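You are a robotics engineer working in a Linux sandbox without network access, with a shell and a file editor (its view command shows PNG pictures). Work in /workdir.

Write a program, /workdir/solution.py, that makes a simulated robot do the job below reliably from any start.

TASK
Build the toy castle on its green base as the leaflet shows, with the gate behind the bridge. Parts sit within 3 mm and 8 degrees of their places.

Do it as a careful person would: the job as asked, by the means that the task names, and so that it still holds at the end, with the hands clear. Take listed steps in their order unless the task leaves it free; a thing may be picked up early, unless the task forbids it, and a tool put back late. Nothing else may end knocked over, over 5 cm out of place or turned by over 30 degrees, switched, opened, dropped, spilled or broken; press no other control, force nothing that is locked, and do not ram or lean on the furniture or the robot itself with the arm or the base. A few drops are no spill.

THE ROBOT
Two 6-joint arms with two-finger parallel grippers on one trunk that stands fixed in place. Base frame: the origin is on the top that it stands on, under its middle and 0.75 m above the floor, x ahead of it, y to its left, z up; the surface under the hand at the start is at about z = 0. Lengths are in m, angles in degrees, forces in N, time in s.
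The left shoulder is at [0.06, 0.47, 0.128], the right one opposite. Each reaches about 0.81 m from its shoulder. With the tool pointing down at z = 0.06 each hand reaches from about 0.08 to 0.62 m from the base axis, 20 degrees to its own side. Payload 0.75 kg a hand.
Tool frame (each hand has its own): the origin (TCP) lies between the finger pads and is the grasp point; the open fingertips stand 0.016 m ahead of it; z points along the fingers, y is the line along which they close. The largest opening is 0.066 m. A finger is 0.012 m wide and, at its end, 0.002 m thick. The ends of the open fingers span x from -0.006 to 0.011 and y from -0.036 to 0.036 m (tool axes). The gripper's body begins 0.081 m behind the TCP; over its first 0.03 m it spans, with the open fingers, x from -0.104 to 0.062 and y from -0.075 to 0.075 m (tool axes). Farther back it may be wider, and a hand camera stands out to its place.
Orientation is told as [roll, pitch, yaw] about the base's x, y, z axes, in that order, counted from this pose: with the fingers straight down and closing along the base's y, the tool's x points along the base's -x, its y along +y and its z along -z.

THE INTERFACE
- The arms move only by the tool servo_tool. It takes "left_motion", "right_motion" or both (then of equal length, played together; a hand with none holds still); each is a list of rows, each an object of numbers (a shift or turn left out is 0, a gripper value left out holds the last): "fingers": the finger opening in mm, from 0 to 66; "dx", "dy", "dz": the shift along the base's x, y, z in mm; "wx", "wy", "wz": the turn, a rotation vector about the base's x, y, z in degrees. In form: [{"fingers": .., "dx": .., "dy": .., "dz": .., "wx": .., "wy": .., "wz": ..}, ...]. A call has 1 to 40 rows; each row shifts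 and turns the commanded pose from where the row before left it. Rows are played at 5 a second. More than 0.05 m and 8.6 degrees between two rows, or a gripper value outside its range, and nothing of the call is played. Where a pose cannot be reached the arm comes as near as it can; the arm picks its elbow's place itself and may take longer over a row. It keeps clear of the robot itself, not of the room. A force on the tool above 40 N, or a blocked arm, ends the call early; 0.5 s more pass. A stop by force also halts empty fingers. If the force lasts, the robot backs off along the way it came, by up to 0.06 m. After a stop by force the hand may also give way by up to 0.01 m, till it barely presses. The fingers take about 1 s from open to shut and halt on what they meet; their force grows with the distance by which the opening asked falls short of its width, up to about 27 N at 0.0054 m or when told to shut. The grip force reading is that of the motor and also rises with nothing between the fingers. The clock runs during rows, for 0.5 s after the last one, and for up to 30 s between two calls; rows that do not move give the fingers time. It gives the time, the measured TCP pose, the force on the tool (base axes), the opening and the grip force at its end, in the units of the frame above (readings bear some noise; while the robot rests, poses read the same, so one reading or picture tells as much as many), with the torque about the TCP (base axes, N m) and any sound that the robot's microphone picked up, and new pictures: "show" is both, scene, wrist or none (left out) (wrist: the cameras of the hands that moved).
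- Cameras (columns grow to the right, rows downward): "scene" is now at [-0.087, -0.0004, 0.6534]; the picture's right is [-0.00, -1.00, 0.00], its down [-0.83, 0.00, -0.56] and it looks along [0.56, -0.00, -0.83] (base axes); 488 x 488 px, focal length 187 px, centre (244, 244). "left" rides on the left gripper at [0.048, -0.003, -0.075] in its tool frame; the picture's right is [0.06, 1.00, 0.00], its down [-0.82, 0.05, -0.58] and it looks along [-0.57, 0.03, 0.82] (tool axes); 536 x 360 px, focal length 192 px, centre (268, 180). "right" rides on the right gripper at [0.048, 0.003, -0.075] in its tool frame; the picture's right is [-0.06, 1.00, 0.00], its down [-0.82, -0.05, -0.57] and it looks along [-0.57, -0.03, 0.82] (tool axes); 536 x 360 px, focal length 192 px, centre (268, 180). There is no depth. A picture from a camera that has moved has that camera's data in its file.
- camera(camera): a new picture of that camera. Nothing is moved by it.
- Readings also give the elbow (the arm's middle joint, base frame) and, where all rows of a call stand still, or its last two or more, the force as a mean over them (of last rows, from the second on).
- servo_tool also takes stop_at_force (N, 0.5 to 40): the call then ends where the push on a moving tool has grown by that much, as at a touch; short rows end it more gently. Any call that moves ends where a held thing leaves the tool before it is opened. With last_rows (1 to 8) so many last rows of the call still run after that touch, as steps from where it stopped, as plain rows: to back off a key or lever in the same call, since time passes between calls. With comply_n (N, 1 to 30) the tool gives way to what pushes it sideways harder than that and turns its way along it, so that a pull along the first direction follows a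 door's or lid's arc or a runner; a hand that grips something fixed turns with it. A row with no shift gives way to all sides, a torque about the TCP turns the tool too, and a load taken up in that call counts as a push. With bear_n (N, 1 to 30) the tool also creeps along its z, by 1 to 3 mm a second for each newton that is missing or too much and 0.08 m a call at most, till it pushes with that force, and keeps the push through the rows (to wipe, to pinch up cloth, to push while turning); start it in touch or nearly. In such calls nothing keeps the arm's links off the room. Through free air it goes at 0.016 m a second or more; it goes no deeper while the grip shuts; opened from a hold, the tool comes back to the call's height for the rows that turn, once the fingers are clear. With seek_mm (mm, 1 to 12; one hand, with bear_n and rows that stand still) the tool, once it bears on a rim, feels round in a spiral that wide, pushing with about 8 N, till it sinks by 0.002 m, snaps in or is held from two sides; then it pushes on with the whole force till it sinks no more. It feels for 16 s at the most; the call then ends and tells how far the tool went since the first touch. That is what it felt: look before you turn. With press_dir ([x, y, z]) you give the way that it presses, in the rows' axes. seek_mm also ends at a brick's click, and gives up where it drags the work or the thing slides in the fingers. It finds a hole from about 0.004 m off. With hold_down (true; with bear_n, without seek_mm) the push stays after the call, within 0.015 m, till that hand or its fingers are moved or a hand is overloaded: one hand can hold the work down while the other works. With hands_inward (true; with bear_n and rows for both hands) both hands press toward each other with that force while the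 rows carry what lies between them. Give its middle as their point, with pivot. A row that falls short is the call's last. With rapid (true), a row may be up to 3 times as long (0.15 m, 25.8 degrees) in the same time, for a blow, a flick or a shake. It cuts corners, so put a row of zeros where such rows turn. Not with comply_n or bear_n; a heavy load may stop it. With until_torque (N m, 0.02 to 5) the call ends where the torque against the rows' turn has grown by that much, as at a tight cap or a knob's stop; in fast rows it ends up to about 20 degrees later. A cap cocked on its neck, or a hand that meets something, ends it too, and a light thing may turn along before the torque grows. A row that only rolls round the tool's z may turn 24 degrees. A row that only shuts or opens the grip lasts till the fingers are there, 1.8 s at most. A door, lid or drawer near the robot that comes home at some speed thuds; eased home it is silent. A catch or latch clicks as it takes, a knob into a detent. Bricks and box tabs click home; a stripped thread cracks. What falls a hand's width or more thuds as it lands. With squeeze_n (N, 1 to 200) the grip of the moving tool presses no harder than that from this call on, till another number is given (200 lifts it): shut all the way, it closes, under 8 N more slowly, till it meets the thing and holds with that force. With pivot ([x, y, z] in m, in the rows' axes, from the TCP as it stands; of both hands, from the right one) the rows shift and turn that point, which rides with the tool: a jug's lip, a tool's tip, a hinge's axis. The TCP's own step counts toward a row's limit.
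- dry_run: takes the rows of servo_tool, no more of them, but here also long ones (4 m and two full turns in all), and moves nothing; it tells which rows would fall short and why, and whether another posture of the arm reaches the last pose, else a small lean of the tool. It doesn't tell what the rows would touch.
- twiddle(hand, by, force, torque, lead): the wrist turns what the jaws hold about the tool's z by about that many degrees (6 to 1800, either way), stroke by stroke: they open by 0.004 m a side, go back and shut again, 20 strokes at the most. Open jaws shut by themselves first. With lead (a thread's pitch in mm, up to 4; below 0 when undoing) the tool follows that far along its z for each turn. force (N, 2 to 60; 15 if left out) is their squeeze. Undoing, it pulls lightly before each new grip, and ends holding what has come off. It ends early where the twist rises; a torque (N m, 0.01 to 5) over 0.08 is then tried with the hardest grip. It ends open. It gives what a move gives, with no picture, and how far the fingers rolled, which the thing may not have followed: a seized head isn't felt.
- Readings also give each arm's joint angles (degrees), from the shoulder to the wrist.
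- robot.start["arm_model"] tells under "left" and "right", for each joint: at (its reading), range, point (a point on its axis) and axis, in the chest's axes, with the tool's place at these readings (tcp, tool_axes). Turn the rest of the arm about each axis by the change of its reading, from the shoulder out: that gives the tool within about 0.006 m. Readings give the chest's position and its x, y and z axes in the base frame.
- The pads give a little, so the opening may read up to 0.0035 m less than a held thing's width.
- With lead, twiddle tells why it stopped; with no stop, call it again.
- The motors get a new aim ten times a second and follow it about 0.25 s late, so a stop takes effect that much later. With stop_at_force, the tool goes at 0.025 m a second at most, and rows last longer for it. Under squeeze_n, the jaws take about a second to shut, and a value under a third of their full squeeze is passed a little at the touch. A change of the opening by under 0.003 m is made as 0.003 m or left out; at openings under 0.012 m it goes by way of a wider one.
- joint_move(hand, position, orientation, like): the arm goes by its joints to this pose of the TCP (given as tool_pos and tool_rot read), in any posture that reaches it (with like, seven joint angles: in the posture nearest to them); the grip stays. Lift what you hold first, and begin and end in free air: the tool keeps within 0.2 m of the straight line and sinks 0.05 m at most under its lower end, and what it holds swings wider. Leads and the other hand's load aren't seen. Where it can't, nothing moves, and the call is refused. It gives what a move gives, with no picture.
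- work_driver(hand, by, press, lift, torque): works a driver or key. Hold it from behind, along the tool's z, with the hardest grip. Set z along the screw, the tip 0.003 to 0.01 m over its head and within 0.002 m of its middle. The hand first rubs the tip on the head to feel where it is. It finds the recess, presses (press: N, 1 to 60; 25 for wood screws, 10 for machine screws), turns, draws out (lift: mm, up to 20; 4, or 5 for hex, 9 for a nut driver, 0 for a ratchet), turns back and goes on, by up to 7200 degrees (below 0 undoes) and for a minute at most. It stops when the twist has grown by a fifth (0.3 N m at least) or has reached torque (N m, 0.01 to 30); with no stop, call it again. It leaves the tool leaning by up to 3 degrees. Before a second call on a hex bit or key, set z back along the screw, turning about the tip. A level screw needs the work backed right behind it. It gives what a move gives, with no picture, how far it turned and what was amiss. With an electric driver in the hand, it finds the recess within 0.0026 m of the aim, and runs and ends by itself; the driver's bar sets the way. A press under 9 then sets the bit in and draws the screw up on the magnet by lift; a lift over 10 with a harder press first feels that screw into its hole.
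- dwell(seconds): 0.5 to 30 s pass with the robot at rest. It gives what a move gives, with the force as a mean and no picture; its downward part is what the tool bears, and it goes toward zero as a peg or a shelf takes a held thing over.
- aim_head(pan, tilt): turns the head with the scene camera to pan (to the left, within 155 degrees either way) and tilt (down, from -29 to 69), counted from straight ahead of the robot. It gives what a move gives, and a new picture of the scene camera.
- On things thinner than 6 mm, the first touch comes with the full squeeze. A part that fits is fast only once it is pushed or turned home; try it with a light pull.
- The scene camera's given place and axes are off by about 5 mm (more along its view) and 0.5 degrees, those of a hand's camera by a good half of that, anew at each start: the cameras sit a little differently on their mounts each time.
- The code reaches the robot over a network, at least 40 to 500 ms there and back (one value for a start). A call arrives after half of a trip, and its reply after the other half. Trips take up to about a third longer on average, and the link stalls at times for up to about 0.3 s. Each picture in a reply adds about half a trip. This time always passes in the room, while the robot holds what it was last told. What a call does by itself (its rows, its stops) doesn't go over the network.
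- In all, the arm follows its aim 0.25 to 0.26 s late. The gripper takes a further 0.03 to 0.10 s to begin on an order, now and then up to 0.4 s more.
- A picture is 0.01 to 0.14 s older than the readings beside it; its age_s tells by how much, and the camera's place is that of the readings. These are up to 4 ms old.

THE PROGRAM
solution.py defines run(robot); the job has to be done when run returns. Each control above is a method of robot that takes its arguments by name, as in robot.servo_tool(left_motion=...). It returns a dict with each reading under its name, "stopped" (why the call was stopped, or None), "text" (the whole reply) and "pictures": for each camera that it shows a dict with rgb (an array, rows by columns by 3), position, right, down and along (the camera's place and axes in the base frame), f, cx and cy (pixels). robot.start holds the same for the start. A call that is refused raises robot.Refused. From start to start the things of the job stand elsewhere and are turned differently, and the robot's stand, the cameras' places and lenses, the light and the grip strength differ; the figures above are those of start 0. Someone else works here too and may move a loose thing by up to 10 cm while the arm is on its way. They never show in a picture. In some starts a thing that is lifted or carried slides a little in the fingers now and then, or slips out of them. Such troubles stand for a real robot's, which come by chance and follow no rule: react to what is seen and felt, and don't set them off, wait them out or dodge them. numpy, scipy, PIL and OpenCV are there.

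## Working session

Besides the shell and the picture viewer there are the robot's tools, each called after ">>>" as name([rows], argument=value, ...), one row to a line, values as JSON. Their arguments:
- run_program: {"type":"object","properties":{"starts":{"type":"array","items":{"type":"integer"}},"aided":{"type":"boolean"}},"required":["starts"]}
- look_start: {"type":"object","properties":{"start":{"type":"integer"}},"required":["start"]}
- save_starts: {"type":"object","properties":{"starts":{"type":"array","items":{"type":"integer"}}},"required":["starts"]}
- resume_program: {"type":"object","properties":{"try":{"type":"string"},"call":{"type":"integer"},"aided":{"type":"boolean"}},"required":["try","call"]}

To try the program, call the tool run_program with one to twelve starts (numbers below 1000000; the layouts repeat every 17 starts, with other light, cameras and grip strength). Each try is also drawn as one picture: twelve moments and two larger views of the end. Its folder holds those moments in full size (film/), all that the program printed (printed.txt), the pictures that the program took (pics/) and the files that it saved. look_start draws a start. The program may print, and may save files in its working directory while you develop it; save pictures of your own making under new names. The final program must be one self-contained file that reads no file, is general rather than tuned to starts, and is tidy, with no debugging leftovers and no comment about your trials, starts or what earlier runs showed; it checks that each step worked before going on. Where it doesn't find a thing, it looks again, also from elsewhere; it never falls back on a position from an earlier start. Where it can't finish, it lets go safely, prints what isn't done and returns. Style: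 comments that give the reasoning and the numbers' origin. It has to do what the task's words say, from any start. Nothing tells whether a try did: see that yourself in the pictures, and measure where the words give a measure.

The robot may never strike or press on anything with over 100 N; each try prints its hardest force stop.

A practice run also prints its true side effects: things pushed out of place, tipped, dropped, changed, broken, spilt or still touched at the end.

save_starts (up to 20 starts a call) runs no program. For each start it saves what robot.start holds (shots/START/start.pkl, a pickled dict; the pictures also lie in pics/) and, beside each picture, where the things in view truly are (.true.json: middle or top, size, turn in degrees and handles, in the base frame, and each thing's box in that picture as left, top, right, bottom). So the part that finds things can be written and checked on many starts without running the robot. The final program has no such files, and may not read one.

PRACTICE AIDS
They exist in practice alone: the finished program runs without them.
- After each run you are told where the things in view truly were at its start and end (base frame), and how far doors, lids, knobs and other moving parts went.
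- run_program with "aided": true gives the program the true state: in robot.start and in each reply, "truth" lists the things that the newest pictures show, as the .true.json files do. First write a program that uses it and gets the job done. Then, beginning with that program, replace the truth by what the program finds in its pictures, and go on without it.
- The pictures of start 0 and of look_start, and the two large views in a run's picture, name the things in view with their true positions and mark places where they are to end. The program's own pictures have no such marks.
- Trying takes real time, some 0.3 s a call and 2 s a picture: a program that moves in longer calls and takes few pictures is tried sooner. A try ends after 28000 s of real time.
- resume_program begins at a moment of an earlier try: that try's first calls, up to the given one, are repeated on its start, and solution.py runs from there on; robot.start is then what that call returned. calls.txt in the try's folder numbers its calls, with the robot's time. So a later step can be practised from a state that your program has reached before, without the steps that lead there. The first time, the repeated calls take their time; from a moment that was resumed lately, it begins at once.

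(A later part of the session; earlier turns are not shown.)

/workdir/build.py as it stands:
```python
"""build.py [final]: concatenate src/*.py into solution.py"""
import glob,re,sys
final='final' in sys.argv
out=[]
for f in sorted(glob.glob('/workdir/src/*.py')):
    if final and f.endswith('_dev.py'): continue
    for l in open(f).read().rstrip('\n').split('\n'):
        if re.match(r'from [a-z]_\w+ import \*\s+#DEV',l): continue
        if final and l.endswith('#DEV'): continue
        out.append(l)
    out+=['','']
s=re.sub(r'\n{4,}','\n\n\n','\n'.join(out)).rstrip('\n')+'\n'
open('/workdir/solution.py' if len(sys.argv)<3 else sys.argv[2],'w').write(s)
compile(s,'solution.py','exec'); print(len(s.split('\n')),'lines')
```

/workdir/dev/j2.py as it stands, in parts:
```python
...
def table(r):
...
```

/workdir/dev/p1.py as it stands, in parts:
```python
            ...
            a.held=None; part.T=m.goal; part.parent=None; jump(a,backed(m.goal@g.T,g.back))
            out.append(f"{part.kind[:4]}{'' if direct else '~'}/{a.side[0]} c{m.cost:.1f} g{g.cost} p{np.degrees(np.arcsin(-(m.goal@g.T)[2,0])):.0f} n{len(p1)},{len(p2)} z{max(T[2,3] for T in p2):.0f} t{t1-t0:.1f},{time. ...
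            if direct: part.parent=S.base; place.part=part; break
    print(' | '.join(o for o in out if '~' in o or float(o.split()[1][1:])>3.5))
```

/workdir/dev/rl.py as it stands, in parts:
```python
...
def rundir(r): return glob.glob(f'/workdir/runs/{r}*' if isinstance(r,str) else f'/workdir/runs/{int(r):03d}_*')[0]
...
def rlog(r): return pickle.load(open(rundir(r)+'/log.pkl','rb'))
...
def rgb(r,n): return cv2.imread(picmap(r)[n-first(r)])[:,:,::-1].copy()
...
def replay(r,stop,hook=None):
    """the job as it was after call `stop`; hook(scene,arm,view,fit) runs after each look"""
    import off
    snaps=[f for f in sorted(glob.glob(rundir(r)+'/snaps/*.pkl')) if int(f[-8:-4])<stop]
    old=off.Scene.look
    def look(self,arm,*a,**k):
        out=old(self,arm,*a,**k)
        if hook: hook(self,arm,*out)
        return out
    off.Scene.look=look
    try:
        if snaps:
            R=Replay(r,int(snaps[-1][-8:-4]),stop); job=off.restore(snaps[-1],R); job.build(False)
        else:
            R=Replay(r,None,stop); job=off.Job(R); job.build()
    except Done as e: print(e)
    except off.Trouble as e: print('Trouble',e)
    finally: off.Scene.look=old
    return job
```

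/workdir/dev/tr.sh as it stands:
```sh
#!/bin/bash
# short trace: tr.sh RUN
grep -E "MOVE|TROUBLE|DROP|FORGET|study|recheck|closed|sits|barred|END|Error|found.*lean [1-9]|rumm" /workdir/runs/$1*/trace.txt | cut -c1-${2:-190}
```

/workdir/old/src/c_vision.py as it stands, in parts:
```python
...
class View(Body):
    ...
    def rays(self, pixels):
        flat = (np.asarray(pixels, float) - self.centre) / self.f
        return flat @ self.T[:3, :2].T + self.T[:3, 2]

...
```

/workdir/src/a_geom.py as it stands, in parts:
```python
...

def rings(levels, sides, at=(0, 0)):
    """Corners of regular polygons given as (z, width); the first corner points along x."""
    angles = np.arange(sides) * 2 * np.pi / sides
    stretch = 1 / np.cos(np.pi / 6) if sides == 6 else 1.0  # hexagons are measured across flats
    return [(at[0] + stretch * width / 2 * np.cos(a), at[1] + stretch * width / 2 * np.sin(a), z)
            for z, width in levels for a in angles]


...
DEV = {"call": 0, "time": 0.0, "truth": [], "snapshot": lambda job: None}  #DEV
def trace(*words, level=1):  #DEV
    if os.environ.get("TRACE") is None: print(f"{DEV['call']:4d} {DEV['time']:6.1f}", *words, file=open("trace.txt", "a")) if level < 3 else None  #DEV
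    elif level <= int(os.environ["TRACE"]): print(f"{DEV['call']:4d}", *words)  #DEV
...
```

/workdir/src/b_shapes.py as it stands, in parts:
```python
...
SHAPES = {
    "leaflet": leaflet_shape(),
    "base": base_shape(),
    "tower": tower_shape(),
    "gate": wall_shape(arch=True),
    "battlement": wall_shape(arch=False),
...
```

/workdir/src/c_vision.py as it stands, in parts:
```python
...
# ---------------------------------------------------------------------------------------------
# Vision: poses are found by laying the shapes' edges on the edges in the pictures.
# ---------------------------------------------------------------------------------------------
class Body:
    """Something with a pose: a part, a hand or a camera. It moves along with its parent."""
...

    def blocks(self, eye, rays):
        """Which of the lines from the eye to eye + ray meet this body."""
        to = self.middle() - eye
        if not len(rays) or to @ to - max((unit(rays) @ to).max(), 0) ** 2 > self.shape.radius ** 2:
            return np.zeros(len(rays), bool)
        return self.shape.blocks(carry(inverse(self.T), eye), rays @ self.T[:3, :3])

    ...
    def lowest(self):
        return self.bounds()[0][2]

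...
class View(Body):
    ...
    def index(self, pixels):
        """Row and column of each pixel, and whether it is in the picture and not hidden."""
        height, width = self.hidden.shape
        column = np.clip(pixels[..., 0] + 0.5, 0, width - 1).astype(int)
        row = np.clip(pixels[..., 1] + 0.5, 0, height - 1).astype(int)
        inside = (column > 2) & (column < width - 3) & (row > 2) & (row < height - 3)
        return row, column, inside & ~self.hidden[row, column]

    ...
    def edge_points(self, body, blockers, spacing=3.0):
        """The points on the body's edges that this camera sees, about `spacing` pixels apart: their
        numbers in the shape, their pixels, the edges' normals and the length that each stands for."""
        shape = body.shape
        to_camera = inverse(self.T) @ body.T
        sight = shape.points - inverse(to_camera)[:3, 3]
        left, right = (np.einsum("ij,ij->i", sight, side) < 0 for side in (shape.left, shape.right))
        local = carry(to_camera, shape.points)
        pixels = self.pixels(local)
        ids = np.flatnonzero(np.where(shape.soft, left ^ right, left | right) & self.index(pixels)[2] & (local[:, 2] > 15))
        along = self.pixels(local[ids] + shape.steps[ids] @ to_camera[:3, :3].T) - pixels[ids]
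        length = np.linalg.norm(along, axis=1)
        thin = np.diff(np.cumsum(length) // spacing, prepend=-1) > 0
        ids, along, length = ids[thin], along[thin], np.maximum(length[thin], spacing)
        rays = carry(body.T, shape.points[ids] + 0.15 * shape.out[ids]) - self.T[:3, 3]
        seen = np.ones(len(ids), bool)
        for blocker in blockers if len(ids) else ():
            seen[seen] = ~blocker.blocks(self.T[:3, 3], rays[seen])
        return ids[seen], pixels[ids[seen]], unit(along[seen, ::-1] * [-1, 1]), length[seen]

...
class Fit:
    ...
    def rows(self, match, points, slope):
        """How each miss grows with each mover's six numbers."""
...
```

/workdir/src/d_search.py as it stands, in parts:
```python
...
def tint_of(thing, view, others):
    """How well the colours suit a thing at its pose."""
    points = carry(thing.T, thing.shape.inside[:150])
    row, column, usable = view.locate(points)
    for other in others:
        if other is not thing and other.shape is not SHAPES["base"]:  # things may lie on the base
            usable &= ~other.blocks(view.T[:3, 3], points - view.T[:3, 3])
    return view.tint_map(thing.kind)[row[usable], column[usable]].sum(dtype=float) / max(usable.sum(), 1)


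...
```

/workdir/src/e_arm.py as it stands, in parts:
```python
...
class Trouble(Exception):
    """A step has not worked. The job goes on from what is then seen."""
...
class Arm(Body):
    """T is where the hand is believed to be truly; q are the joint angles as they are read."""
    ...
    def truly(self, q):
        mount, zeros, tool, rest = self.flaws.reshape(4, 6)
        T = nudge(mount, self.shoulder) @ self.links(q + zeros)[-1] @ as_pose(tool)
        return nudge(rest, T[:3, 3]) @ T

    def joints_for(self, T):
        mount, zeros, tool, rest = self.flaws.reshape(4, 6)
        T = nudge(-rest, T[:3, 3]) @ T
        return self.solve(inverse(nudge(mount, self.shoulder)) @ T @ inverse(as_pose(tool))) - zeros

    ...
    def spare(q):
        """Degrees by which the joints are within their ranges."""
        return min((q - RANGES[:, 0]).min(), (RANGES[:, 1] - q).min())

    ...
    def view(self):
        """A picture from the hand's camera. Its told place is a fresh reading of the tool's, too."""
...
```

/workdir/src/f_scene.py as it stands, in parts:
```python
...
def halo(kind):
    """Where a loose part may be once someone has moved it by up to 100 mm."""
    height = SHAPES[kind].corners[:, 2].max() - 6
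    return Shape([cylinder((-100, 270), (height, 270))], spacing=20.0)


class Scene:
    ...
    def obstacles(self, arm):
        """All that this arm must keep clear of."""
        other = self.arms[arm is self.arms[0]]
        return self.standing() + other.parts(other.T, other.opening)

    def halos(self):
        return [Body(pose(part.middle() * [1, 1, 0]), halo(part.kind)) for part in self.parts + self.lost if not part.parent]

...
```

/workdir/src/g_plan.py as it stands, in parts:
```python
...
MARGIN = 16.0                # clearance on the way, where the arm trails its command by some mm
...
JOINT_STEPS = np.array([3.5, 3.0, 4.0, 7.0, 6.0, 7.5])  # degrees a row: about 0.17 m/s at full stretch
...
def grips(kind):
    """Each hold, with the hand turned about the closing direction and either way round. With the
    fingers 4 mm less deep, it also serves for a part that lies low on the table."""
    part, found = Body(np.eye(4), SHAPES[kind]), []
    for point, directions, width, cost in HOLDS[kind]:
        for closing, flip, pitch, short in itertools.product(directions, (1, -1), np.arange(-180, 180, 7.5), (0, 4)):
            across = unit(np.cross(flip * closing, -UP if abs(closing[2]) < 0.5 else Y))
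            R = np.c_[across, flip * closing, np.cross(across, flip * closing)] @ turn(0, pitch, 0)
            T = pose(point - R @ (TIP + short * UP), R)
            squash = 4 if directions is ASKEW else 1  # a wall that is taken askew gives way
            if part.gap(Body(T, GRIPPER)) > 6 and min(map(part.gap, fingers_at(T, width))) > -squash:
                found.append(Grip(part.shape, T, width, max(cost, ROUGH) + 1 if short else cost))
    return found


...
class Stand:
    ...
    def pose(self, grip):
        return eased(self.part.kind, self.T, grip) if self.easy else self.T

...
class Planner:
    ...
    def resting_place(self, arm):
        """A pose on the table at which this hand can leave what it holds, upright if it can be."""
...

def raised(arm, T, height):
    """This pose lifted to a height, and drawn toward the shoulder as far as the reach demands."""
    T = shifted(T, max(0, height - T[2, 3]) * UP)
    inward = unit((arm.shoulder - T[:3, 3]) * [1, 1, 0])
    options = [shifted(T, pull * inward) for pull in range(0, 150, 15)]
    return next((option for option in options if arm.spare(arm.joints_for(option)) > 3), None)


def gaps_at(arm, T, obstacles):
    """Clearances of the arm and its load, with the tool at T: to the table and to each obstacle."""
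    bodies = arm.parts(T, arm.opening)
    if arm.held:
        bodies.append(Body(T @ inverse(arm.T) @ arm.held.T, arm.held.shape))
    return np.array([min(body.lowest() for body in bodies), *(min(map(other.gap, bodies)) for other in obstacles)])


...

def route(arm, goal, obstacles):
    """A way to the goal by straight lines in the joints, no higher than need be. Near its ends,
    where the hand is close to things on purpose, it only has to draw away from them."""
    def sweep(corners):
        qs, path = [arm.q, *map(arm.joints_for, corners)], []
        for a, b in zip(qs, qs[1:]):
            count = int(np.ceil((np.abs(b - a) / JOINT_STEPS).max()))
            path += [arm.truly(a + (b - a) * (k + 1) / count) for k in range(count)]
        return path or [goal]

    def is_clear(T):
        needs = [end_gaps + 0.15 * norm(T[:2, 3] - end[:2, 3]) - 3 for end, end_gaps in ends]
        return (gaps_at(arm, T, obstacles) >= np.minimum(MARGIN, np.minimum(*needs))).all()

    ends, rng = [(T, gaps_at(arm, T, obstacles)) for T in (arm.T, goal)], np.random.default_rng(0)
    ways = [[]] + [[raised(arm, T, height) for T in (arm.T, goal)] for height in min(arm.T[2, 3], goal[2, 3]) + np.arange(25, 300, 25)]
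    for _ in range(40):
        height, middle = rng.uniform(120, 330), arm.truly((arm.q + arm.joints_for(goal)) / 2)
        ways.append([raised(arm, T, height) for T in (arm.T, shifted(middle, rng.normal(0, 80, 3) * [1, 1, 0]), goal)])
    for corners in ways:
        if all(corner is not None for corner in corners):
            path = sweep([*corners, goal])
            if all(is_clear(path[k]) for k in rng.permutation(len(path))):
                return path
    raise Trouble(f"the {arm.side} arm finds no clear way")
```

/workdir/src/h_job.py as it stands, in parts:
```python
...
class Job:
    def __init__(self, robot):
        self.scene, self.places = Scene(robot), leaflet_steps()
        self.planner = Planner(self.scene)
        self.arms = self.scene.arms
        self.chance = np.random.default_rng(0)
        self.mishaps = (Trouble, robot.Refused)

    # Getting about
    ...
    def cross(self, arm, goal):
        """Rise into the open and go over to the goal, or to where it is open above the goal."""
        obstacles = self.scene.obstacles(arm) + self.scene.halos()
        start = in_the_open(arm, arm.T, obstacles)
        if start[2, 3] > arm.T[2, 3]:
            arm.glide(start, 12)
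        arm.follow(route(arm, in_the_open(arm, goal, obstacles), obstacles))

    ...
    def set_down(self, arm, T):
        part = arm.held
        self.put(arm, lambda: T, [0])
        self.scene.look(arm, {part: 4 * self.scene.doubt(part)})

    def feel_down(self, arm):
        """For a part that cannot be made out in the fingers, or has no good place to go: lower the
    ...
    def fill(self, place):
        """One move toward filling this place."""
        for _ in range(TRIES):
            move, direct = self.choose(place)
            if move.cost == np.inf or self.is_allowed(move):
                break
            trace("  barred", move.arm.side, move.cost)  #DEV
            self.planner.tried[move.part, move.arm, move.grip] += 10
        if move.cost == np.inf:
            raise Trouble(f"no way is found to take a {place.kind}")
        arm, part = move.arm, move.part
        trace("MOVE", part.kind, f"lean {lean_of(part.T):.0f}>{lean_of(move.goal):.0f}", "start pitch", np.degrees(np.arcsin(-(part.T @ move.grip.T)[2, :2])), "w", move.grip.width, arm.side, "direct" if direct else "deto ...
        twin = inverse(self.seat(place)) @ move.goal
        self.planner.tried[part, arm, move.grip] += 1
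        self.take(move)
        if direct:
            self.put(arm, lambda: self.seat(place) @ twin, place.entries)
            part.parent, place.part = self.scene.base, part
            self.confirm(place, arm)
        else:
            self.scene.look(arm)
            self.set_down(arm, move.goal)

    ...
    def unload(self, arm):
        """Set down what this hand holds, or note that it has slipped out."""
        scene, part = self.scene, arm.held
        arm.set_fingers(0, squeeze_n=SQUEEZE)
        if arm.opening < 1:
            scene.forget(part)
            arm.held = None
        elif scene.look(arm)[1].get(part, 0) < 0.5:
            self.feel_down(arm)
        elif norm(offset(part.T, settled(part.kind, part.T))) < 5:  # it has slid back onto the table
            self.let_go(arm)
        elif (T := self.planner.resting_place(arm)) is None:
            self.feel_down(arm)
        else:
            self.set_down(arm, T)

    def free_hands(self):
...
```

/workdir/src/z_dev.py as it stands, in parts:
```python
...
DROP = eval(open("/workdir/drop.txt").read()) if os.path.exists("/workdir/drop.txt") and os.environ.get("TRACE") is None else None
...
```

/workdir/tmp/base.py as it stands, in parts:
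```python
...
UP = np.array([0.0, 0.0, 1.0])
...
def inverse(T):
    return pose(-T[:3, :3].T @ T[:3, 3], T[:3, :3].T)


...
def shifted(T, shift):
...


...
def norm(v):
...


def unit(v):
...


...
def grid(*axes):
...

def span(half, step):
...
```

```bash
cd /workdir; python - <<'E'
def sub(f,a,b,cnt=1):
    s=open(f).read(); assert s.count(a)>=1,(f,a); open(f,'w').write(s.replace(a,b,cnt))
f='src/g_plan.py'
s=open(f).read()
i=s.index('def raised'); j=s.index('def gaps_at')
s=s[:i]+'''def raised(arm, T, height):
    """Joint angles for this pose lifted to a height, and drawn toward the shoulder as far as the
    reach demands. A wrist that cannot keep the hand's direction stays as it is."""
    wrist, inward = arm.joints_for(T)[3:], unit((arm.shoulder - T[:3, 3]) * [1, 1, 0])
    options = [arm.joints_for(shifted(T, max(0, height - T[2, 3]) * UP + pull * inward)) for pull in range(0, 150, 15)]
    options += [np.r_[q[:3], wrist] for q in options]
    return next((q for q in options if arm.spare(q) > 3 and np.abs(q[3:] - wrist).max() < 90), arm.joints_for(T))


'''+s[j:]
i=s.index('def route')
s=s[:i]+'''def route(arm, goal, obstacles):
    """A way to the goal by straight lines in the joints, as low as it can be, so that what slips
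    does not fall far. Near its ends, where the hand is close to things on purpose, it only has to
    draw away from them."""
    def ways():
        yield []
        middle = arm.truly((arm.q + arm.joints_for(goal)) / 2)
        across = unit(np.cross(goal[:3, 3] - arm.T[:3, 3], UP))
        for rise, swerve in sorted(grid(range(0, 300, 15), span(120, 60)), key=lambda pair: pair[0] + abs(pair[1]) / 3):
            corners = [arm.T, *[shifted(middle, swerve * across - 500 * UP)] * bool(swerve), goal]
            yield [raised(arm, T, min(arm.T[2, 3], goal[2, 3]) + rise) for T in corners]
        for _ in range(200):
            yield [raised(arm, T, rng.uniform(100, 400)) + rng.normal(0, 3 * JOINT_STEPS) for T in (arm.T, middle, goal)]

    def is_clear(q):
        T = arm.truly(q)
        needs = [end_gaps + 0.15 * norm(T[:2, 3] - end[:2, 3]) - 3 for end, end_gaps in ends]
        return (gaps_at(arm, T, obstacles) >= np.minimum(MARGIN, np.minimum(*needs))).all()

    ends, rng = [(T, gaps_at(arm, T, obstacles)) for T in (arm.T, goal)], np.random.default_rng(0)
    for corners in ways():
        if min(map(arm.spare, corners), default=1) > 0:
            qs = [arm.q, *corners, arm.joints_for(goal)]
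            path = np.vstack([np.linspace(a, b, int(np.abs((b - a) / JOINT_STEPS).max()) + 2)[1:] for a, b in zip(qs, qs[1:])])
            if all(map(is_clear, rng.permutation(path))):
                return list(map(arm.truly, path))
    raise Trouble(f"the {arm.side} arm finds no clear way")
'''
s=s.replace('''            corners = [arm.T, *[shifted(middle, swerve * across - 500 * UP)] * bool(swerve), goal]
            yield [raised(arm, T, min(arm.T[2, 3], goal[2, 3]) + rise) for T in corners]
''','''            corners = [arm.T, shifted(middle, swerve * across), goal] if swerve else [arm.T, goal]
            yield [raised(arm, T, min(arm.T[2, 3], goal[2, 3]) + rise) for T in corners]
''')
s=s.replace('''in itertools.product(directions, (1, -1), np.arange(-180, 180, 7.5), (0, 4)):''','''in itertools.product(directions, (1, -1), np.arange(-180, 180, 7.5), shorts):''')
s=s.replace('''    part, found = Body(np.eye(4), SHAPES[kind]), []
''','''    part, shorts, found = Body(np.eye(4), SHAPES[kind]), [0] if kind == "flag" else [0, 4], []
''')
s=s.replace('''it also serves for a part that lies low on the table."""''','''it also serves for a part that lies low on the table, unless that is round."""''')
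open(f,'w').write(s)
f='src/h_job.py'
sub(f,'''        obstacles = self.scene.obstacles(arm) + self.scene.halos()
''','''        obstacles = self.scene.obstacles(arm) + self.scene.halos(arm)
''')
sub('src/f_scene.py','''    def halos(self):
        return [Body(pose(part.middle() * [1, 1, 0]), halo(part.kind)) for part in self.parts + self.lost if not part.parent]''','''    def halos(self, arm):
        """An empty hand passes high over wherever a loose part may be by now."""
        loose = self.lost + [part for part in self.parts if not part.parent and not arm.held]
        return [Body(pose(part.middle() * [1, 1, 0]), halo(part.kind)) for part in loose]''')
sub(f,'''        elif (T := self.planner.resting_place(arm)) is None:
            self.feel_down(arm)
        else:
            self.set_down(arm, T)
''','''        elif self.unloading is part or (T := self.planner.resting_place(arm)) is None:
            self.feel_down(arm)
        else:
            self.unloading = part  # should this fail, it is not tried twice
            self.set_down(arm, T)
        self.unloading = None
''')
sub(f,'''        self.mishaps = (Trouble, robot.Refused)
''','''        self.mishaps, self.unloading = (Trouble, robot.Refused), None
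''')
sub('dev/p1.py',"""print(' | '.join(o for o in out if '~' in o or float(o.split()[1][1:])>3.5))""","""print(' | '.join(o.split()[0]+' '+' '.join(o.split()[4:]) for o in out))""")
sub('dev/p1.py',"z{max(T[2,3] for T in p2):.0f}","z{max(Body(T@inverse(g.T),part.shape).lowest() for T in p2):.0f}")
E
python build.py; cd dev; python p1.py 0 7
```

```text
2120 lines
START 0 towe/l n18,30 z105 t1.0,0.2 | towe/l n21,24 z57 t0.1,0.1 | towe/l n18,8 z49 t0.0,0.0 | gate/r n18,19 z100 t0.8,0.1 | batt/r n16,20 z108 t0.9,0.1 | batt~/r n18,25 z30 t8.9,0.1 | batt/l n26,18 z103 t0.0,0.2 | keep/l n17,13 z90 t0.5,0.4 | brid/r n15,20 z182 t0.4,0.5 | turr/l n19,20 z107 t1.5,0.1 | turr/l n30,21 z186 t0.8,0.5 | turr/l n22,21 z107 t0.4,0.3 | flag/l n16,18 z177 t0.6,0.1 | roof/r n20,34 z243 t2.5,0.6 | roof/r n25,20 z168 t1.2,0.6 | roof/r n18,19 z168 t0.5,0.4
START 7 towe/l n13,27 z102 t0.1,0.1 | towe/l n23,27 z103 t0.1,0.1 | towe/l n17,8 z49 t0.0,0.0 | gate/r n19,18 z99 t0.0,0.1 | batt/r n16,20 z101 t0.1,0.1 | batt~/r n22,25 z36 t9.0,0.1 | batt/l n25,18 z109 t0.0,0.2 | keep/l n17,13 z90 t0.2,0.3 | brid/r n24,36 z120 t0.2,0.4 | turr/l n21,24 z107 t1.1,0.1 | turr/l n23,32 z180 t0.7,0.4 | turr/l n30,18 z107 t0.3,0.3 | flag/l n22,14 z177 t0.1,0.4 | roof/r n16,26 z240 t1.9,0.5 | roof/r n24,22 z168 t1.2,0.4 | roof/r n13,16 z168 t0.5,0.3
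```

```bash
cd /workdir; sed -i 's/span(120, 60))/span(180, 60))/' src/g_plan.py; python build.py; echo 'dict(places=range(15), r=(190,999), z=50, p=0.3)' > drop.txt
```

```text
2120 lines
```

>>> run_program(starts=[10,11], aided=true)

```text
start 10: the program ran to its end; ended at 1882 s after 1277 calls; force stops 0; side effects: none; picture: runs/018_start10/film.png
truly, at the start (base frame, m): castle base middle [0.301, 0.015, 0.013], turned -93.0 degrees; grey tower middle [0.225, 0.213, 0.035], turned -82.0 degrees; cream turret middle [0.314, 0.215, 0.035], turned -96.0 degrees; brown roof middle [0.317, -0.212, 0.05], turned -76.0 degrees; grey tower middle [0.226, 0.301, 0.035], turned -4.0 degrees; cream turret middle [0.347, 0.3, 0.035], turned -72.0 degrees; brown roof middle [0.319, -0.332, 0.05], turned -60.0 degrees; grey tower middle [0.21, 0.416, 0.035], turned 117.0 degrees; cream turret middle [0.343, 0.417, 0.035], turned -77.0 degrees; brown roof middle [0.451, -0.46, 0.05], turned -94.0 degrees; beige gate middle [0.104, -0.096, 0.029], turned -112.0 degrees; grey battlement middle [0.224, -0.207, 0.029], turned -69.0 degrees; grey battlement middle [0.199, -0.34, 0.029], turned -84.0 degrees; white keep middle [0.437, 0.217, 0.07], turned -98.0 degrees; red flag middle [0.419, 0.293, 0.035], turned -86.0 degrees; brown bridge middle [0.421, -0.227, 0.009], turned -84.0 degrees
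truly, at the end (base frame, m): castle base middle [0.301, 0.015, 0.013], turned -93.0 degrees; grey tower middle [0.264, 0.087, 0.047], turned -93.0 degrees; cream turret middle [0.262, 0.09, 0.109], turned -92.0 degrees; brown roof middle [0.387, 0.011, 0.169], turned -123.0 degrees; grey tower middle [0.382, 0.011, 0.047], turned 147.0 degrees; cream turret middle [0.255, -0.056, 0.109], turned 87.0 degrees; brown roof middle [0.256, -0.057, 0.169], turned -123.0 degrees; grey tower middle [0.257, -0.053, 0.047], turned 27.0 degrees; cream turret middle [0.387, 0.011, 0.109], turned 27.0 degrees; brown roof middle [0.261, 0.091, 0.169], turned -123.0 degrees; beige gate middle [0.258, 0.018, 0.041], turned -93.0 degrees; grey battlement middle [0.321, -0.023, 0.041], turned -153.0 degrees; grey battlement middle [0.324, 0.052, 0.041], turned -33.0 degrees; white keep middle [0.301, 0.015, 0.082], turned -93.0 degrees; red flag middle [0.301, 0.007, 0.175], turned -94.0 degrees; brown bridge middle [0.221, 0.02, 0.021], turned 87.0 degrees
Trouble: test drop.
Trouble: test drop.
Trouble: things are not where they were, near the tower.
Trouble: test drop.
Trouble: test drop.
Trouble: test drop.
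Trouble: test drop.
Trouble: test drop.
Trouble: test drop.
Trouble: test drop.
Trouble: things are not where they were, near the flag.
Trouble: things are not where they were, near the flag.
Trouble: test drop.
Trouble: stopped in row 1 (left hand): the held thing left the tool; the commanded pose is now the measured one.
Trouble: test drop.
Trouble: test drop.
Trouble: test drop.
Trouble: test drop.
The castle is built.

start 11: the program ran to its end; ended at 2827 s after 1365 calls; force stops 0; side effects: none; picture: runs/018_start11/film.png
truly, at the start (base frame, m): castle base middle [0.352, 0.013, 0.013], turned -90.0 degrees; grey tower middle [0.164, 0.116, 0.035], turned -65.0 degrees; cream turret middle [0.291, 0.215, 0.035], turned -61.0 degrees; brown roof middle [0.318, -0.212, 0.05], turned -55.0 degrees; grey tower middle [0.174, 0.275, 0.035], turned 50.0 degrees; cream turret middle [0.334, 0.316, 0.035], turned -103.0 degrees; brown roof middle [0.323, -0.332, 0.05], turned -60.0 degrees; grey tower middle [0.251, 0.438, 0.035], turned 147.0 degrees; cream turret middle [0.367, 0.421, 0.035], turned -79.0 degrees; brown roof middle [0.43, -0.465, 0.05], turned -32.0 degrees; beige gate middle [0.127, -0.137, 0.029], turned -56.0 degrees; grey battlement middle [0.224, -0.242, 0.029], turned -72.0 degrees; grey battlement middle [0.176, -0.357, 0.029], turned -68.0 degrees; white keep middle [0.419, 0.219, 0.07], turned -108.0 degrees; red flag middle [0.518, 0.254, 0.035], turned -63.0 degrees; brown bridge middle [0.466, -0.183, 0.009], turned -117.0 degrees
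truly, at the end (base frame, m): castle base middle [0.352, 0.013, 0.013], turned -90.0 degrees; grey tower middle [0.312, 0.084, 0.047], turned -90.0 degrees; cream turret middle [0.291, 0.215, 0.035], turned -61.0 degrees; brown roof middle [0.318, -0.212, 0.05], turned -55.0 degrees; grey tower middle [0.434, 0.013, 0.047], turned 151.0 degrees; cream turret middle [0.334, 0.316, 0.035], turned -103.0 degrees; brown roof middle [0.323, -0.332, 0.05], turned -60.0 degrees; grey tower middle [0.312, -0.057, 0.047], turned 28.0 degrees; cream turret middle [0.367, 0.421, 0.035], turned -79.0 degrees; brown roof middle [0.43, -0.465, 0.05], turned -32.0 degrees; beige gate middle [0.311, 0.013, 0.041], turned -90.0 degrees; grey battlement middle [0.374, -0.025, 0.041], turned -150.0 degrees; grey battlement middle [0.373, 0.05, 0.041], turned -31.0 degrees; white keep middle [0.364, -0.011, 0.087], turned -81.0 degrees; red flag middle [0.518, 0.254, 0.035], turned -63.0 degrees; brown bridge middle [0.466, -0.183, 0.009], turned -117.0 degrees
Trouble: test drop.
Trouble: test drop.
Trouble: the tower is not between the fingers.
Trouble: test drop.
Trouble: test drop.
Trouble: test drop.
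Trouble: test drop.
Trouble: test drop.
Trouble: not to be found: keep.
Trouble: not to be found: keep.
Trouble: not to be found: keep.
Trouble: not to be found: keep.
Trouble: not to be found: keep.
Trouble: not to be found: keep.
Trouble: not to be found: keep.
Trouble: not to be found: keep.
Trouble: not to be found: keep.
Trouble: not to be found: keep.
Not done: keep, bridge, turret, turret, turret, flag, roof, roof, roof
```

```bash
cd /workdir; dev/tr.sh 018_start10 150 | grep -v -E "sits|closed|FORGET|lean 0>0.*direct|test drop" | sed 's/start pitch//; s/from.*to \[/to [/' ; echo;  dev/tr.sh 018_start11 150 | grep -v -E "sits|closed|FORGET|lean 0>0.*direct|test drop" | sed 's/start pitch//; s/from.*to \[/to [/' | head -40
```

```text
  70  113.1 TEST DROP tower [219.5  295.06  30.85] r 293
 117  184.3 TEST DROP tower [206.92 409.92  28.45] r 409
 147  224.9   recheck battlement [ 199.23 -326.89   -0.  ] 0.38 -> 0.71 tint 0.79 [  1.12 -17.55  -0.02   0.02   0.01  -5.52]
 167  250.0   recheck tower [219.52 211.59  -0.01] 0.14 -> 0.00 tint 0.29 [0. 0. 0. 0. 0. 0.]
 167  250.0 TROUBLE things are not where they were, near the tower
 189  279.8 TEST DROP tower [224.84 266.7   32.1 ] r 267
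 248  359.5 TEST DROP gate [ 102.4  -101.88   29.5 ] r 214
 304  434.0 TEST DROP battlement [ 223.55 -213.54   28.86] r 230
 334  475.8   recheck bridge [ 421.94 -235.49   -0.  ] 0.39 -> 0.90 tint 0.88 [-0.35  4.93  0.02  0.03  0.   -0.28]
 350  503.3 MOVE battlement lean 0>0  [ 7.52 -0.01] w 11.8 right detour cost 2.9 to [ 170. -180.    0.] pitc
 388  555.1   recheck base [299.35  12.46   0.01] 0.18 -> 0.81 tint 0.00 [-3.58 -0.82 -0.01 -0.01  0.01  0.16]
 397  570.8 TEST DROP battlement [319.69  49.67 101.92] r 304
 409  586.5   found battlement [385.14  87.9   17.56] -79 lean 91 60 (26.1 1.9 5.6 | 1.0)
 417  600.8   study battlement [307.] 0.78 at [356.49  82.37  17.46] up [ 0.01  1.   -0.01] low 11.1 False
 420  607.5 MOVE battlement lean 90>90  [-30.41   0.31] w 58 left detour cost 19.2 to [189.46 257.27  47.  ] pi
 450  652.2 MOVE battlement lean 90>0  [-37.51   0.  ] w 11.8 left detour cost 7.8 to [170. 200.   0.] pitch [5
 515  740.4   recheck base [298.89  10.4    0.  ] 0.35 -> 0.64 tint 0.87 [0.47 1.55 0.03 0.01 0.   1.05]
 520  748.9 TEST DROP keep [434.33 214.02  29.49] r 247
 563  800.8   recheck roof [ 317.8  -220.11    0.01] 0.44 -> 0.00 tint 0.93 [0. 0. 0. 0. 0. 0.]
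 583  832.8 TEST DROP bridge [ 423.41 -232.27   23.36] r 269
 645  925.2 TEST DROP turret [436.86 238.48 103.22] r 219
 657  940.1   recheck flag [412.31 299.08  -0.  ] 0.13 -> 0.00 tint 0.10 [0. 0. 0. 0. 0. 0.]
 657  940.1   found turret [407.43 412.33  51.18] -27 lean 133 51 (-16.6 -24.7 78.2 | -7.8)
 657  940.1   found flag [385.31 251.54  11.85] -28 lean 98 41 (13.6 26.9 20.9 | 0.8)
 666  957.0   study turret [184.] 0.69 at [418.43 434.8   27.7 ] up [-0.   -0.73 -0.68] low 0.0 True
 675  973.4   study flag [133. 108.  47.  39.  30.  42.  40.  36.  46.  56. 123. 114.] 0.73 at [376.97 216.46   6.27] up [ 0.07  0.98 -0.16] low -2.3 
 678  988.5 MOVE turret lean 133>87  [ -1.89 -21.49] w 52.2 left detour cost 8.0 to [350.52 463.41  26.07] pitc
 702 1021.2 MOVE turret lean 87>0  [ 35.27 -29.89] w 52.2 left detour cost 11.2 to [270. 440.   0.] pitch [-45.
 732 1072.2 MOVE flag lean 100>98  [ 10.04 -10.2 ] w 14.5 left detour cost 15.4 to [452.23 334.7   11.7 ] pitch
 740 1083.1 TROUBLE things are not where they were, near the flag
 750 1105.3 MOVE flag lean 92>98  [  9.63 -13.55] w 14.5 left detour cost 17.1 to [453.05 314.58  11.7 ] pitch 
 755 1113.4 TROUBLE things are not where they were, near the flag
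 765 1135.9 MOVE flag lean 95>98  [11.94 -7.45] w 14.5 left detour cost 15.1 to [452.23 314.7   11.7 ] pitch [1
 790 1168.7 MOVE flag lean 98>15  [-30.09   5.99] w 14.5 left detour cost 20.1 to [470.07 400.4    3.04] pitch 
 836 1242.2   recheck roof [ 318.97 -218.62    0.01] 0.50 -> 0.00 tint 0.82 [0. 0. 0. 0. 0. 0.]
 861 1278.9 TEST DROP turret [339.81  58.43 171.87] r 276
 875 1299.7   recheck flag [471.41 398.98  -0.01] 0.27 -> 0.66 tint 0.91 [ -0.99   4.2    0.     0.02   0.02 -13.41]
 881 1310.7   study turret [253.] 0.75 at [351.89 116.77  46.87] up [-0.01 -0.01  1.  ] low 12.1 False
 884 1312.9 MOVE turret lean 1>0  [15.36 -0.37] w 52.2 left detour cost 0.4 to [410. 180.   0.] pitch [15. -0.]
 952 1403.2 TEST DROP turret [310.5  210.06  30.49] r 201
 953 1404.5 TROUBLE stopped in row 1 (left hand): the held thing left the tool; the commanded pose is now the measured one
1007 1474.3 TEST DROP flag [472.19 402.03  30.11] r 433
1041 1528.9   found flag [460.99 417.55  10.32] -77 lean 97 14 (-11.5 -2.1 10.3 | 104.9)
1046 1536.5   recheck flag [462.35 417.     7.71] 0.19 -> 0.00 tint 0.71 [0. 0. 0. 0. 0. 0.]
1094 1617.2 TEST DROP roof [ 322.69 -340.1    29.26] r 348
1148 1699.2   recheck roof [ 317.77 -216.66    0.01] 0.48 -> 0.00 tint 0.97 [0. 0. 0. 0. 0. 0.]
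1154 1707.2 TEST DROP roof [ 324.68 -338.56   30.04] r 346
1207 1780.8 TEST DROP roof [ 324.43 -339.35   28.77] r 348
1277 1882.0 END cpu 187.732516366

  69  112.6 TEST DROP tower [167.82 271.58  30.57] r 304
 125  199.0 TEST DROP tower [249.64 437.01  31.31] r 430
 138  217.2   found tower [250.98 430.45  66.17] -17 lean 175 41 (-6.8 -2.0 66.2 | 164.7)
 146  236.5   study tower [114.  55.   9. -43. -21.  59.] 0.6 at [246.31 434.18  28.09] up [-0.04 -0.   -1.  ] low -7.8 False
 149  252.0 MOVE tower lean 178>90  [53.63  2.19] w 58.85 left detour cost 18.3 to [158.19 269.04  26.05] pitch
 154  259.8   recheck tower [246.25 435.04  63.53] 0.48 -> 0.00 tint 0.88 [0. 0. 0. 0. 0. 0.]
 157  262.8   recheck tower [246.25 435.04  63.53] 0.30 -> 0.00 tint 0.66 [0. 0. 0. 0. 0. 0.]
 157  262.8 TROUBLE the tower is not between the fingers
 212  343.6 TEST DROP tower [152.51 119.16  28.98] r 214
 270  423.3 TEST DROP gate [ 121.74 -138.2    29.76] r 261
 322  497.0 TEST DROP battlement [ 218.09 -243.59   29.71] r 281
 380  588.5 MOVE battlement lean 0>0  [14.99  0.01] w 11.8 right detour cost 2.7 to [ 150. -160.    0.] pitc
 424  654.7 TEST DROP battlement [ 152.75 -156.44   28.82] r 266
 488  752.3 TEST DROP keep [343.89  10.81  96.31] r 228
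 506  785.9   recheck roof [ 314.35 -213.53    0.01] 0.19 -> 0.00 tint 0.12 [0. 0. 0. 0. 0. 0.]
 541  860.8   recheck base [346.76  13.25   0.03] 0.50 -> 0.00 tint 0.54 [0. 0. 0. 0. 0. 0.]
 553  896.4   found keep [213.99 -64.83  29.18] -116 lean 88 11 (-150.0 -53.8 16.2 | -5.2)
 559  909.4   recheck keep [213.99 -64.83  29.18] 0.19 -> 0.00 tint 0.10 [0. 0. 0. 0. 0. 0.]
 592  972.8 TROUBLE not to be found: keep
 643 1090.2   recheck base [347.17  13.33   0.03] 0.45 -> 0.00 tint 0.53 [0. 0. 0. 0. 0. 0.]
 673 1161.1 TROUBLE not to be found: keep
 731 1293.1   found keep [ 324.25 -147.7    16.28] 69 lean 87 41 (-39.7 -136.7 3.3 | -0.1)
 734 1301.9   recheck keep [ 324.25 -147.7    16.28] 0.32 -> 0.00 tint 0.81 [0. 0. 0. 0. 0. 0.]
 770 1389.2 TROUBLE not to be found: keep
 791 1437.7   found keep [489.94 121.69  21.32] 178 lean 90 33 (125.9 132.7 8.3 | -10.8)
 797 1449.3   recheck keep [490.03 108.68  23.59] 0.37 -> 0.00 tint 0.82 [0. 0. 0. 0. 0. 0.]
 800 1455.6   recheck keep [490.03 108.68  23.59] 0.16 -> 0.00 tint 0.69 [0. 0. 0. 0. 0. 0.]
 806 1467.6   found keep [487.97 -53.21  17.1 ] 2 lean 89 22 (124.0 -42.2 4.1 | -7.1)
 812 1481.3   recheck keep [487.97 -53.21  17.1 ] 0.25 -> 0.00 tint 0.81 [0. 0. 0. 0. 0. 0.]
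 824 1506.6   recheck base [346.63  12.74   0.03] 0.43 -> 0.00 tint 0.60 [0. 0. 0. 0. 0. 0.]
 827 1513.5   found keep [ 494.28 -124.59   17.09] 4 lean 89 26 (130.3 -113.6 4.1 | -5.4)
 830 1520.9   recheck keep [ 494.28 -124.59   17.09] 0.33 -> 0.00 tint 0.83 [0. 0. 0. 0. 0. 0.]
 878 1634.0 TROUBLE not to be found: keep
 953 1816.1 TROUBLE not to be found: keep
 974 1861.5   recheck base [347.4   13.43   0.04] 0.48 -> 0.00 tint 0.63 [0. 0. 0. 0. 0. 0.]
 983 1886.5   found keep [ 493.48 -118.83   17.09] 3 lean 89 23 (129.5 -107.8 4.1 | -5.8)
 986 1894.6   recheck keep [ 493.48 -118.83   17.09] 0.32 -> 0.00 tint 0.82 [0. 0. 0. 0. 0. 0.]
1034 2018.2 TROUBLE not to be found: keep
1064 2087.0   found keep [ 494.74 -119.84   17.1 ] 4 lean 89 33 (130.7 -108.8 4.1 | -5.3)
1067 2094.5   recheck keep [ 494.74 -119.84   17.1 ] 0.33 -> 0.00 tint 0.84 [0. 0. 0. 0. 0. 0.]
```

```bash
cd /workdir; python - <<'E'
def sub(f,a,b,cnt=1):
    s=open(f).read(); assert s.count(a)>=1,(f,a); open(f,'w').write(s.replace(a,b,cnt))
f='src/a_geom.py'
s=open(f).read()
i=s.index('    def blocks(self, eye, rays):'); j=s.index('def rings')
s=s[:i]+'''    def meets(self, eye, rays):
        """At which share of each line from the eye to eye + ray it meets the shape; 1 if it does not."""
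        shares, ways = np.ones(len(rays)), unit(rays)
        for solid in self.solids:
            to = solid.middle - eye
            near = np.flatnonzero(to @ to - np.maximum(ways @ to, 0) ** 2 < solid.radius ** 2)
            if near.size:
                rate = rays[near] @ solid.planes[:, :3].T
                rate[rate == 0] = 1e-12
                t = -(solid.planes[:, :3] @ eye + solid.planes[:, 3]) / rate
                enters, leaves = np.where(rate < 0, t, 0).max(1), np.where(rate > 0, t, 1).min(1, initial=1)
                shares[near] = np.minimum(shares[near], np.where(enters < leaves, enters, 1))
        return shares


'''+s[j:]
open(f,'w').write(s)
f='src/c_vision.py'
sub(f,'''    def blocks(self, eye, rays):
        """Which of the lines from the eye to eye + ray meet this body."""
''','''    def meets(self, eye, rays):
''')
sub(f,'''            return np.zeros(len(rays), bool)
        return self.shape.blocks(''','''            return np.ones(len(rays))
        return self.shape.meets(''')
sub(f,'seen[seen] = ~blocker.blocks(self.T[:3, 3], rays[seen])','seen[seen] = blocker.meets(self.T[:3, 3], rays[seen]) == 1')
sub('src/d_search.py','usable &= ~other.blocks(view.T[:3, 3], points - view.T[:3, 3])','usable &= other.meets(view.T[:3, 3], points - view.T[:3, 3]) == 1')
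E
cat > dev/c1.py <<'E'
"""collect hunting cases: c1.py RUN first_call last_call name -> views + known bodies"""
from off import *
from rl import *
os.environ['TRACE']='0'
r,lo,hi,name=sys.argv[1],int(sys.argv[2]),int(sys.argv[3]),sys.argv[4]
L=rlog(r); views=[]; st={}
class Cheap(Exception): pass
def hook(S,arm,view,q):
    if lo<=DEV['call']<=hi:
        views.append(dict(call=DEV['call'],T=view.T,hidden=np.packbits(view.hidden),pic={**L[DEV['call']][2]['pictures'][arm.side],'rgb':view.rgb.astype('u1')}))
        if not st: st.update(known=[(t.kind,t.T) for t in [S.leaflet,S.base,*S.parts]],lost=[(t.kind,t.T) for t in S.lost],truth=DEV['truth'])
replay(r,hi+1,hook)
os.makedirs('/workdir/cases',exist_ok=True)
pickle.dump(dict(views=views,**st),open(f'/workdir/cases/{name}.pkl','wb')); print(name,[v['call'] for v in views],[(k,T[:3,3].round()) for k,T in st['lost']])
E
grep -n " look" runs/018_start11/trace.txt | awk '$2>488 && $2<520 {print $2,$4,$5}' | tr '\n' ';'; awk '$1>488 && $1<520 {print $1,$3,$4}' runs/018_start11/trace.txt | tr '\n' ';'; cd dev;  python c1.py 018_start11 490 511 keep1
```

```text
500 look left;500 look left;503 look left;503 look left;506 look left;506 look left;512 look right;514 look right;514 look right;489 TROUBLE test;491 FORGET keep;496 base [347.73;500 look left;500 look left;503 look left;503 look left;506 look left;506 look left;506 recheck roof;506 FORGET roof;512 look right;514 look right;514 look right;diverged at 489: camera vs servo_toolTraceback (most recent call last):
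  File "/workdir/dev/c1.py", line 14, in <module>
    pickle.dump(dict(views=views,**st),open(f'/workdir/cases/{name}.pkl','wb')); print(name,[v['call'] for v in views],[(k,T[:3,3].round()) for k,T in st['lost']])
                                                                                                                                                       ~~^^^^^^^^
KeyError: 'lost'
```

```bash
cd /workdir; python - <<'E'
def sub(f,a,b,cnt=1):
    s=open(f).read(); assert s.count(a)>=1,(f,a); open(f,'w').write(s.replace(a,b,cnt))
sub('dev/rl.py','''    off.Scene.look=look
''','''    off.Scene.look=look
    drops={int(l.split()[0]) for l in open(rundir(r)+'/trace.txt') if 'TEST DROP' in l}; plain=off.Arm.play
    def play(self,rows,**k):
        if off.DEV['call']+1 in drops:
            plain(self,rows[:1]); plain(self,rows[:1]); raise off.Trouble('test drop')
        plain(self,rows,**k)
    off.Arm.play=play
''')
sub('dev/rl.py','finally: off.Scene.look=old','finally: off.Scene.look=old; off.Arm.play=plain')
E
cd dev;  python c1.py 018_start11 490 514 keep1;  python c1.py 018_start11 138 146 tower1;  python c1.py 018_start10 405 417 batt1; python c1.py 018_start10 650 666 turret1;  python c1.py 018_start10 667 675 flag1; python c1.py 018_start10 868 881 turret2
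```

```text
Trouble: test drop.
end
keep1 [500, 503, 506, 512, 514] [('keep', array([344.,  11.,  96.]))]
end
end
Trouble: test drop.
end
turret1 [657, 660, 663, 666] [('turret', array([437., 239., 104.])), ('flag', array([412., 299.,  -0.]))]
end
endTraceback (most recent call last):
  File "/workdir/dev/c1.py", line 14, in <module>
    pickle.dump(dict(views=views,**st),open(f'/workdir/cases/{name}.pkl','wb')); print(name,[v['call'] for v in views],[(k,T[:3,3].round()) for k,T in st['lost']])
                                                                                                                                                       ~~^^^^^^^^
KeyError: 'lost'
Traceback (most recent call last):
  File "/workdir/dev/c1.py", line 14, in <module>
    pickle.dump(dict(views=views,**st),open(f'/workdir/cases/{name}.pkl','wb')); print(name,[v['call'] for v in views],[(k,T[:3,3].round()) for k,T in st['lost']])
                                                                                                                                                       ~~^^^^^^^^
KeyError: 'lost'
Traceback (most recent call last):
  File "/workdir/dev/c1.py", line 14, in <module>
    pickle.dump(dict(views=views,**st),open(f'/workdir/cases/{name}.pkl','wb')); print(name,[v['call'] for v in views],[(k,T[:3,3].round()) for k,T in st['lost']])
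                                                                                                                                                       ~~^^^^^^^^
KeyError: 'lost'
Traceback (most recent call last):
  File "/workdir/dev/c1.py", line 14, in <module>
    pickle.dump(dict(views=views,**st),open(f'/workdir/cases/{name}.pkl','wb')); print(name,[v['call'] for v in views],[(k,T[:3,3].round()) for k,T in st['lost']])
                                                                                                                                                       ~~^^^^^^^^
KeyError: 'lost'
```

```bash
cd /workdir; ls; ls src dev cases; wc -l src/*; cat drop.txt
```

```text
build.py
cases
dev
drop.txt
ld.py
mont.py
old
pics
runs
shots
show.py
solution.py
src
start0
tab.py
tmp
cases:
batt1.pkl
flag1.pkl
keep1.pkl
tower1.pkl
turret1.pkl
turret2.pkl

dev:
c1.py
cal.py
cal_finger.py
carve.py
e1.py
e2.py
e3.py
e4.py
g1.py
j1.py
j2.py
off.py
p1.py
p2.py
p3.py
pm.py
q1.py
q10.py
q2.py
q3.py
q4.py
q5.py
q6.py
q7.py
q8.py
q9.py
rl.py
s1.py
s2.py
t1.py
t2.py
t3.py
t4.py
t5.py
t6.py
t7.py
tr.sh
tri.py
v1.py
xlib.py

src:
a_geom.py
b_shapes.py
c_vision.py
d_search.py
e_arm.py
f_scene.py
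g_plan.py
h_job.py
z_dev.py
   211 src/a_geom.py
   154 src/b_shapes.py
   324 src/c_vision.py
   159 src/d_search.py
   255 src/e_arm.py
   203 src/f_scene.py
   288 src/g_plan.py
   427 src/h_job.py
   103 src/z_dev.py
  2124 total
dict(places=range(15), r=(190,999), z=50, p=0.3)
```

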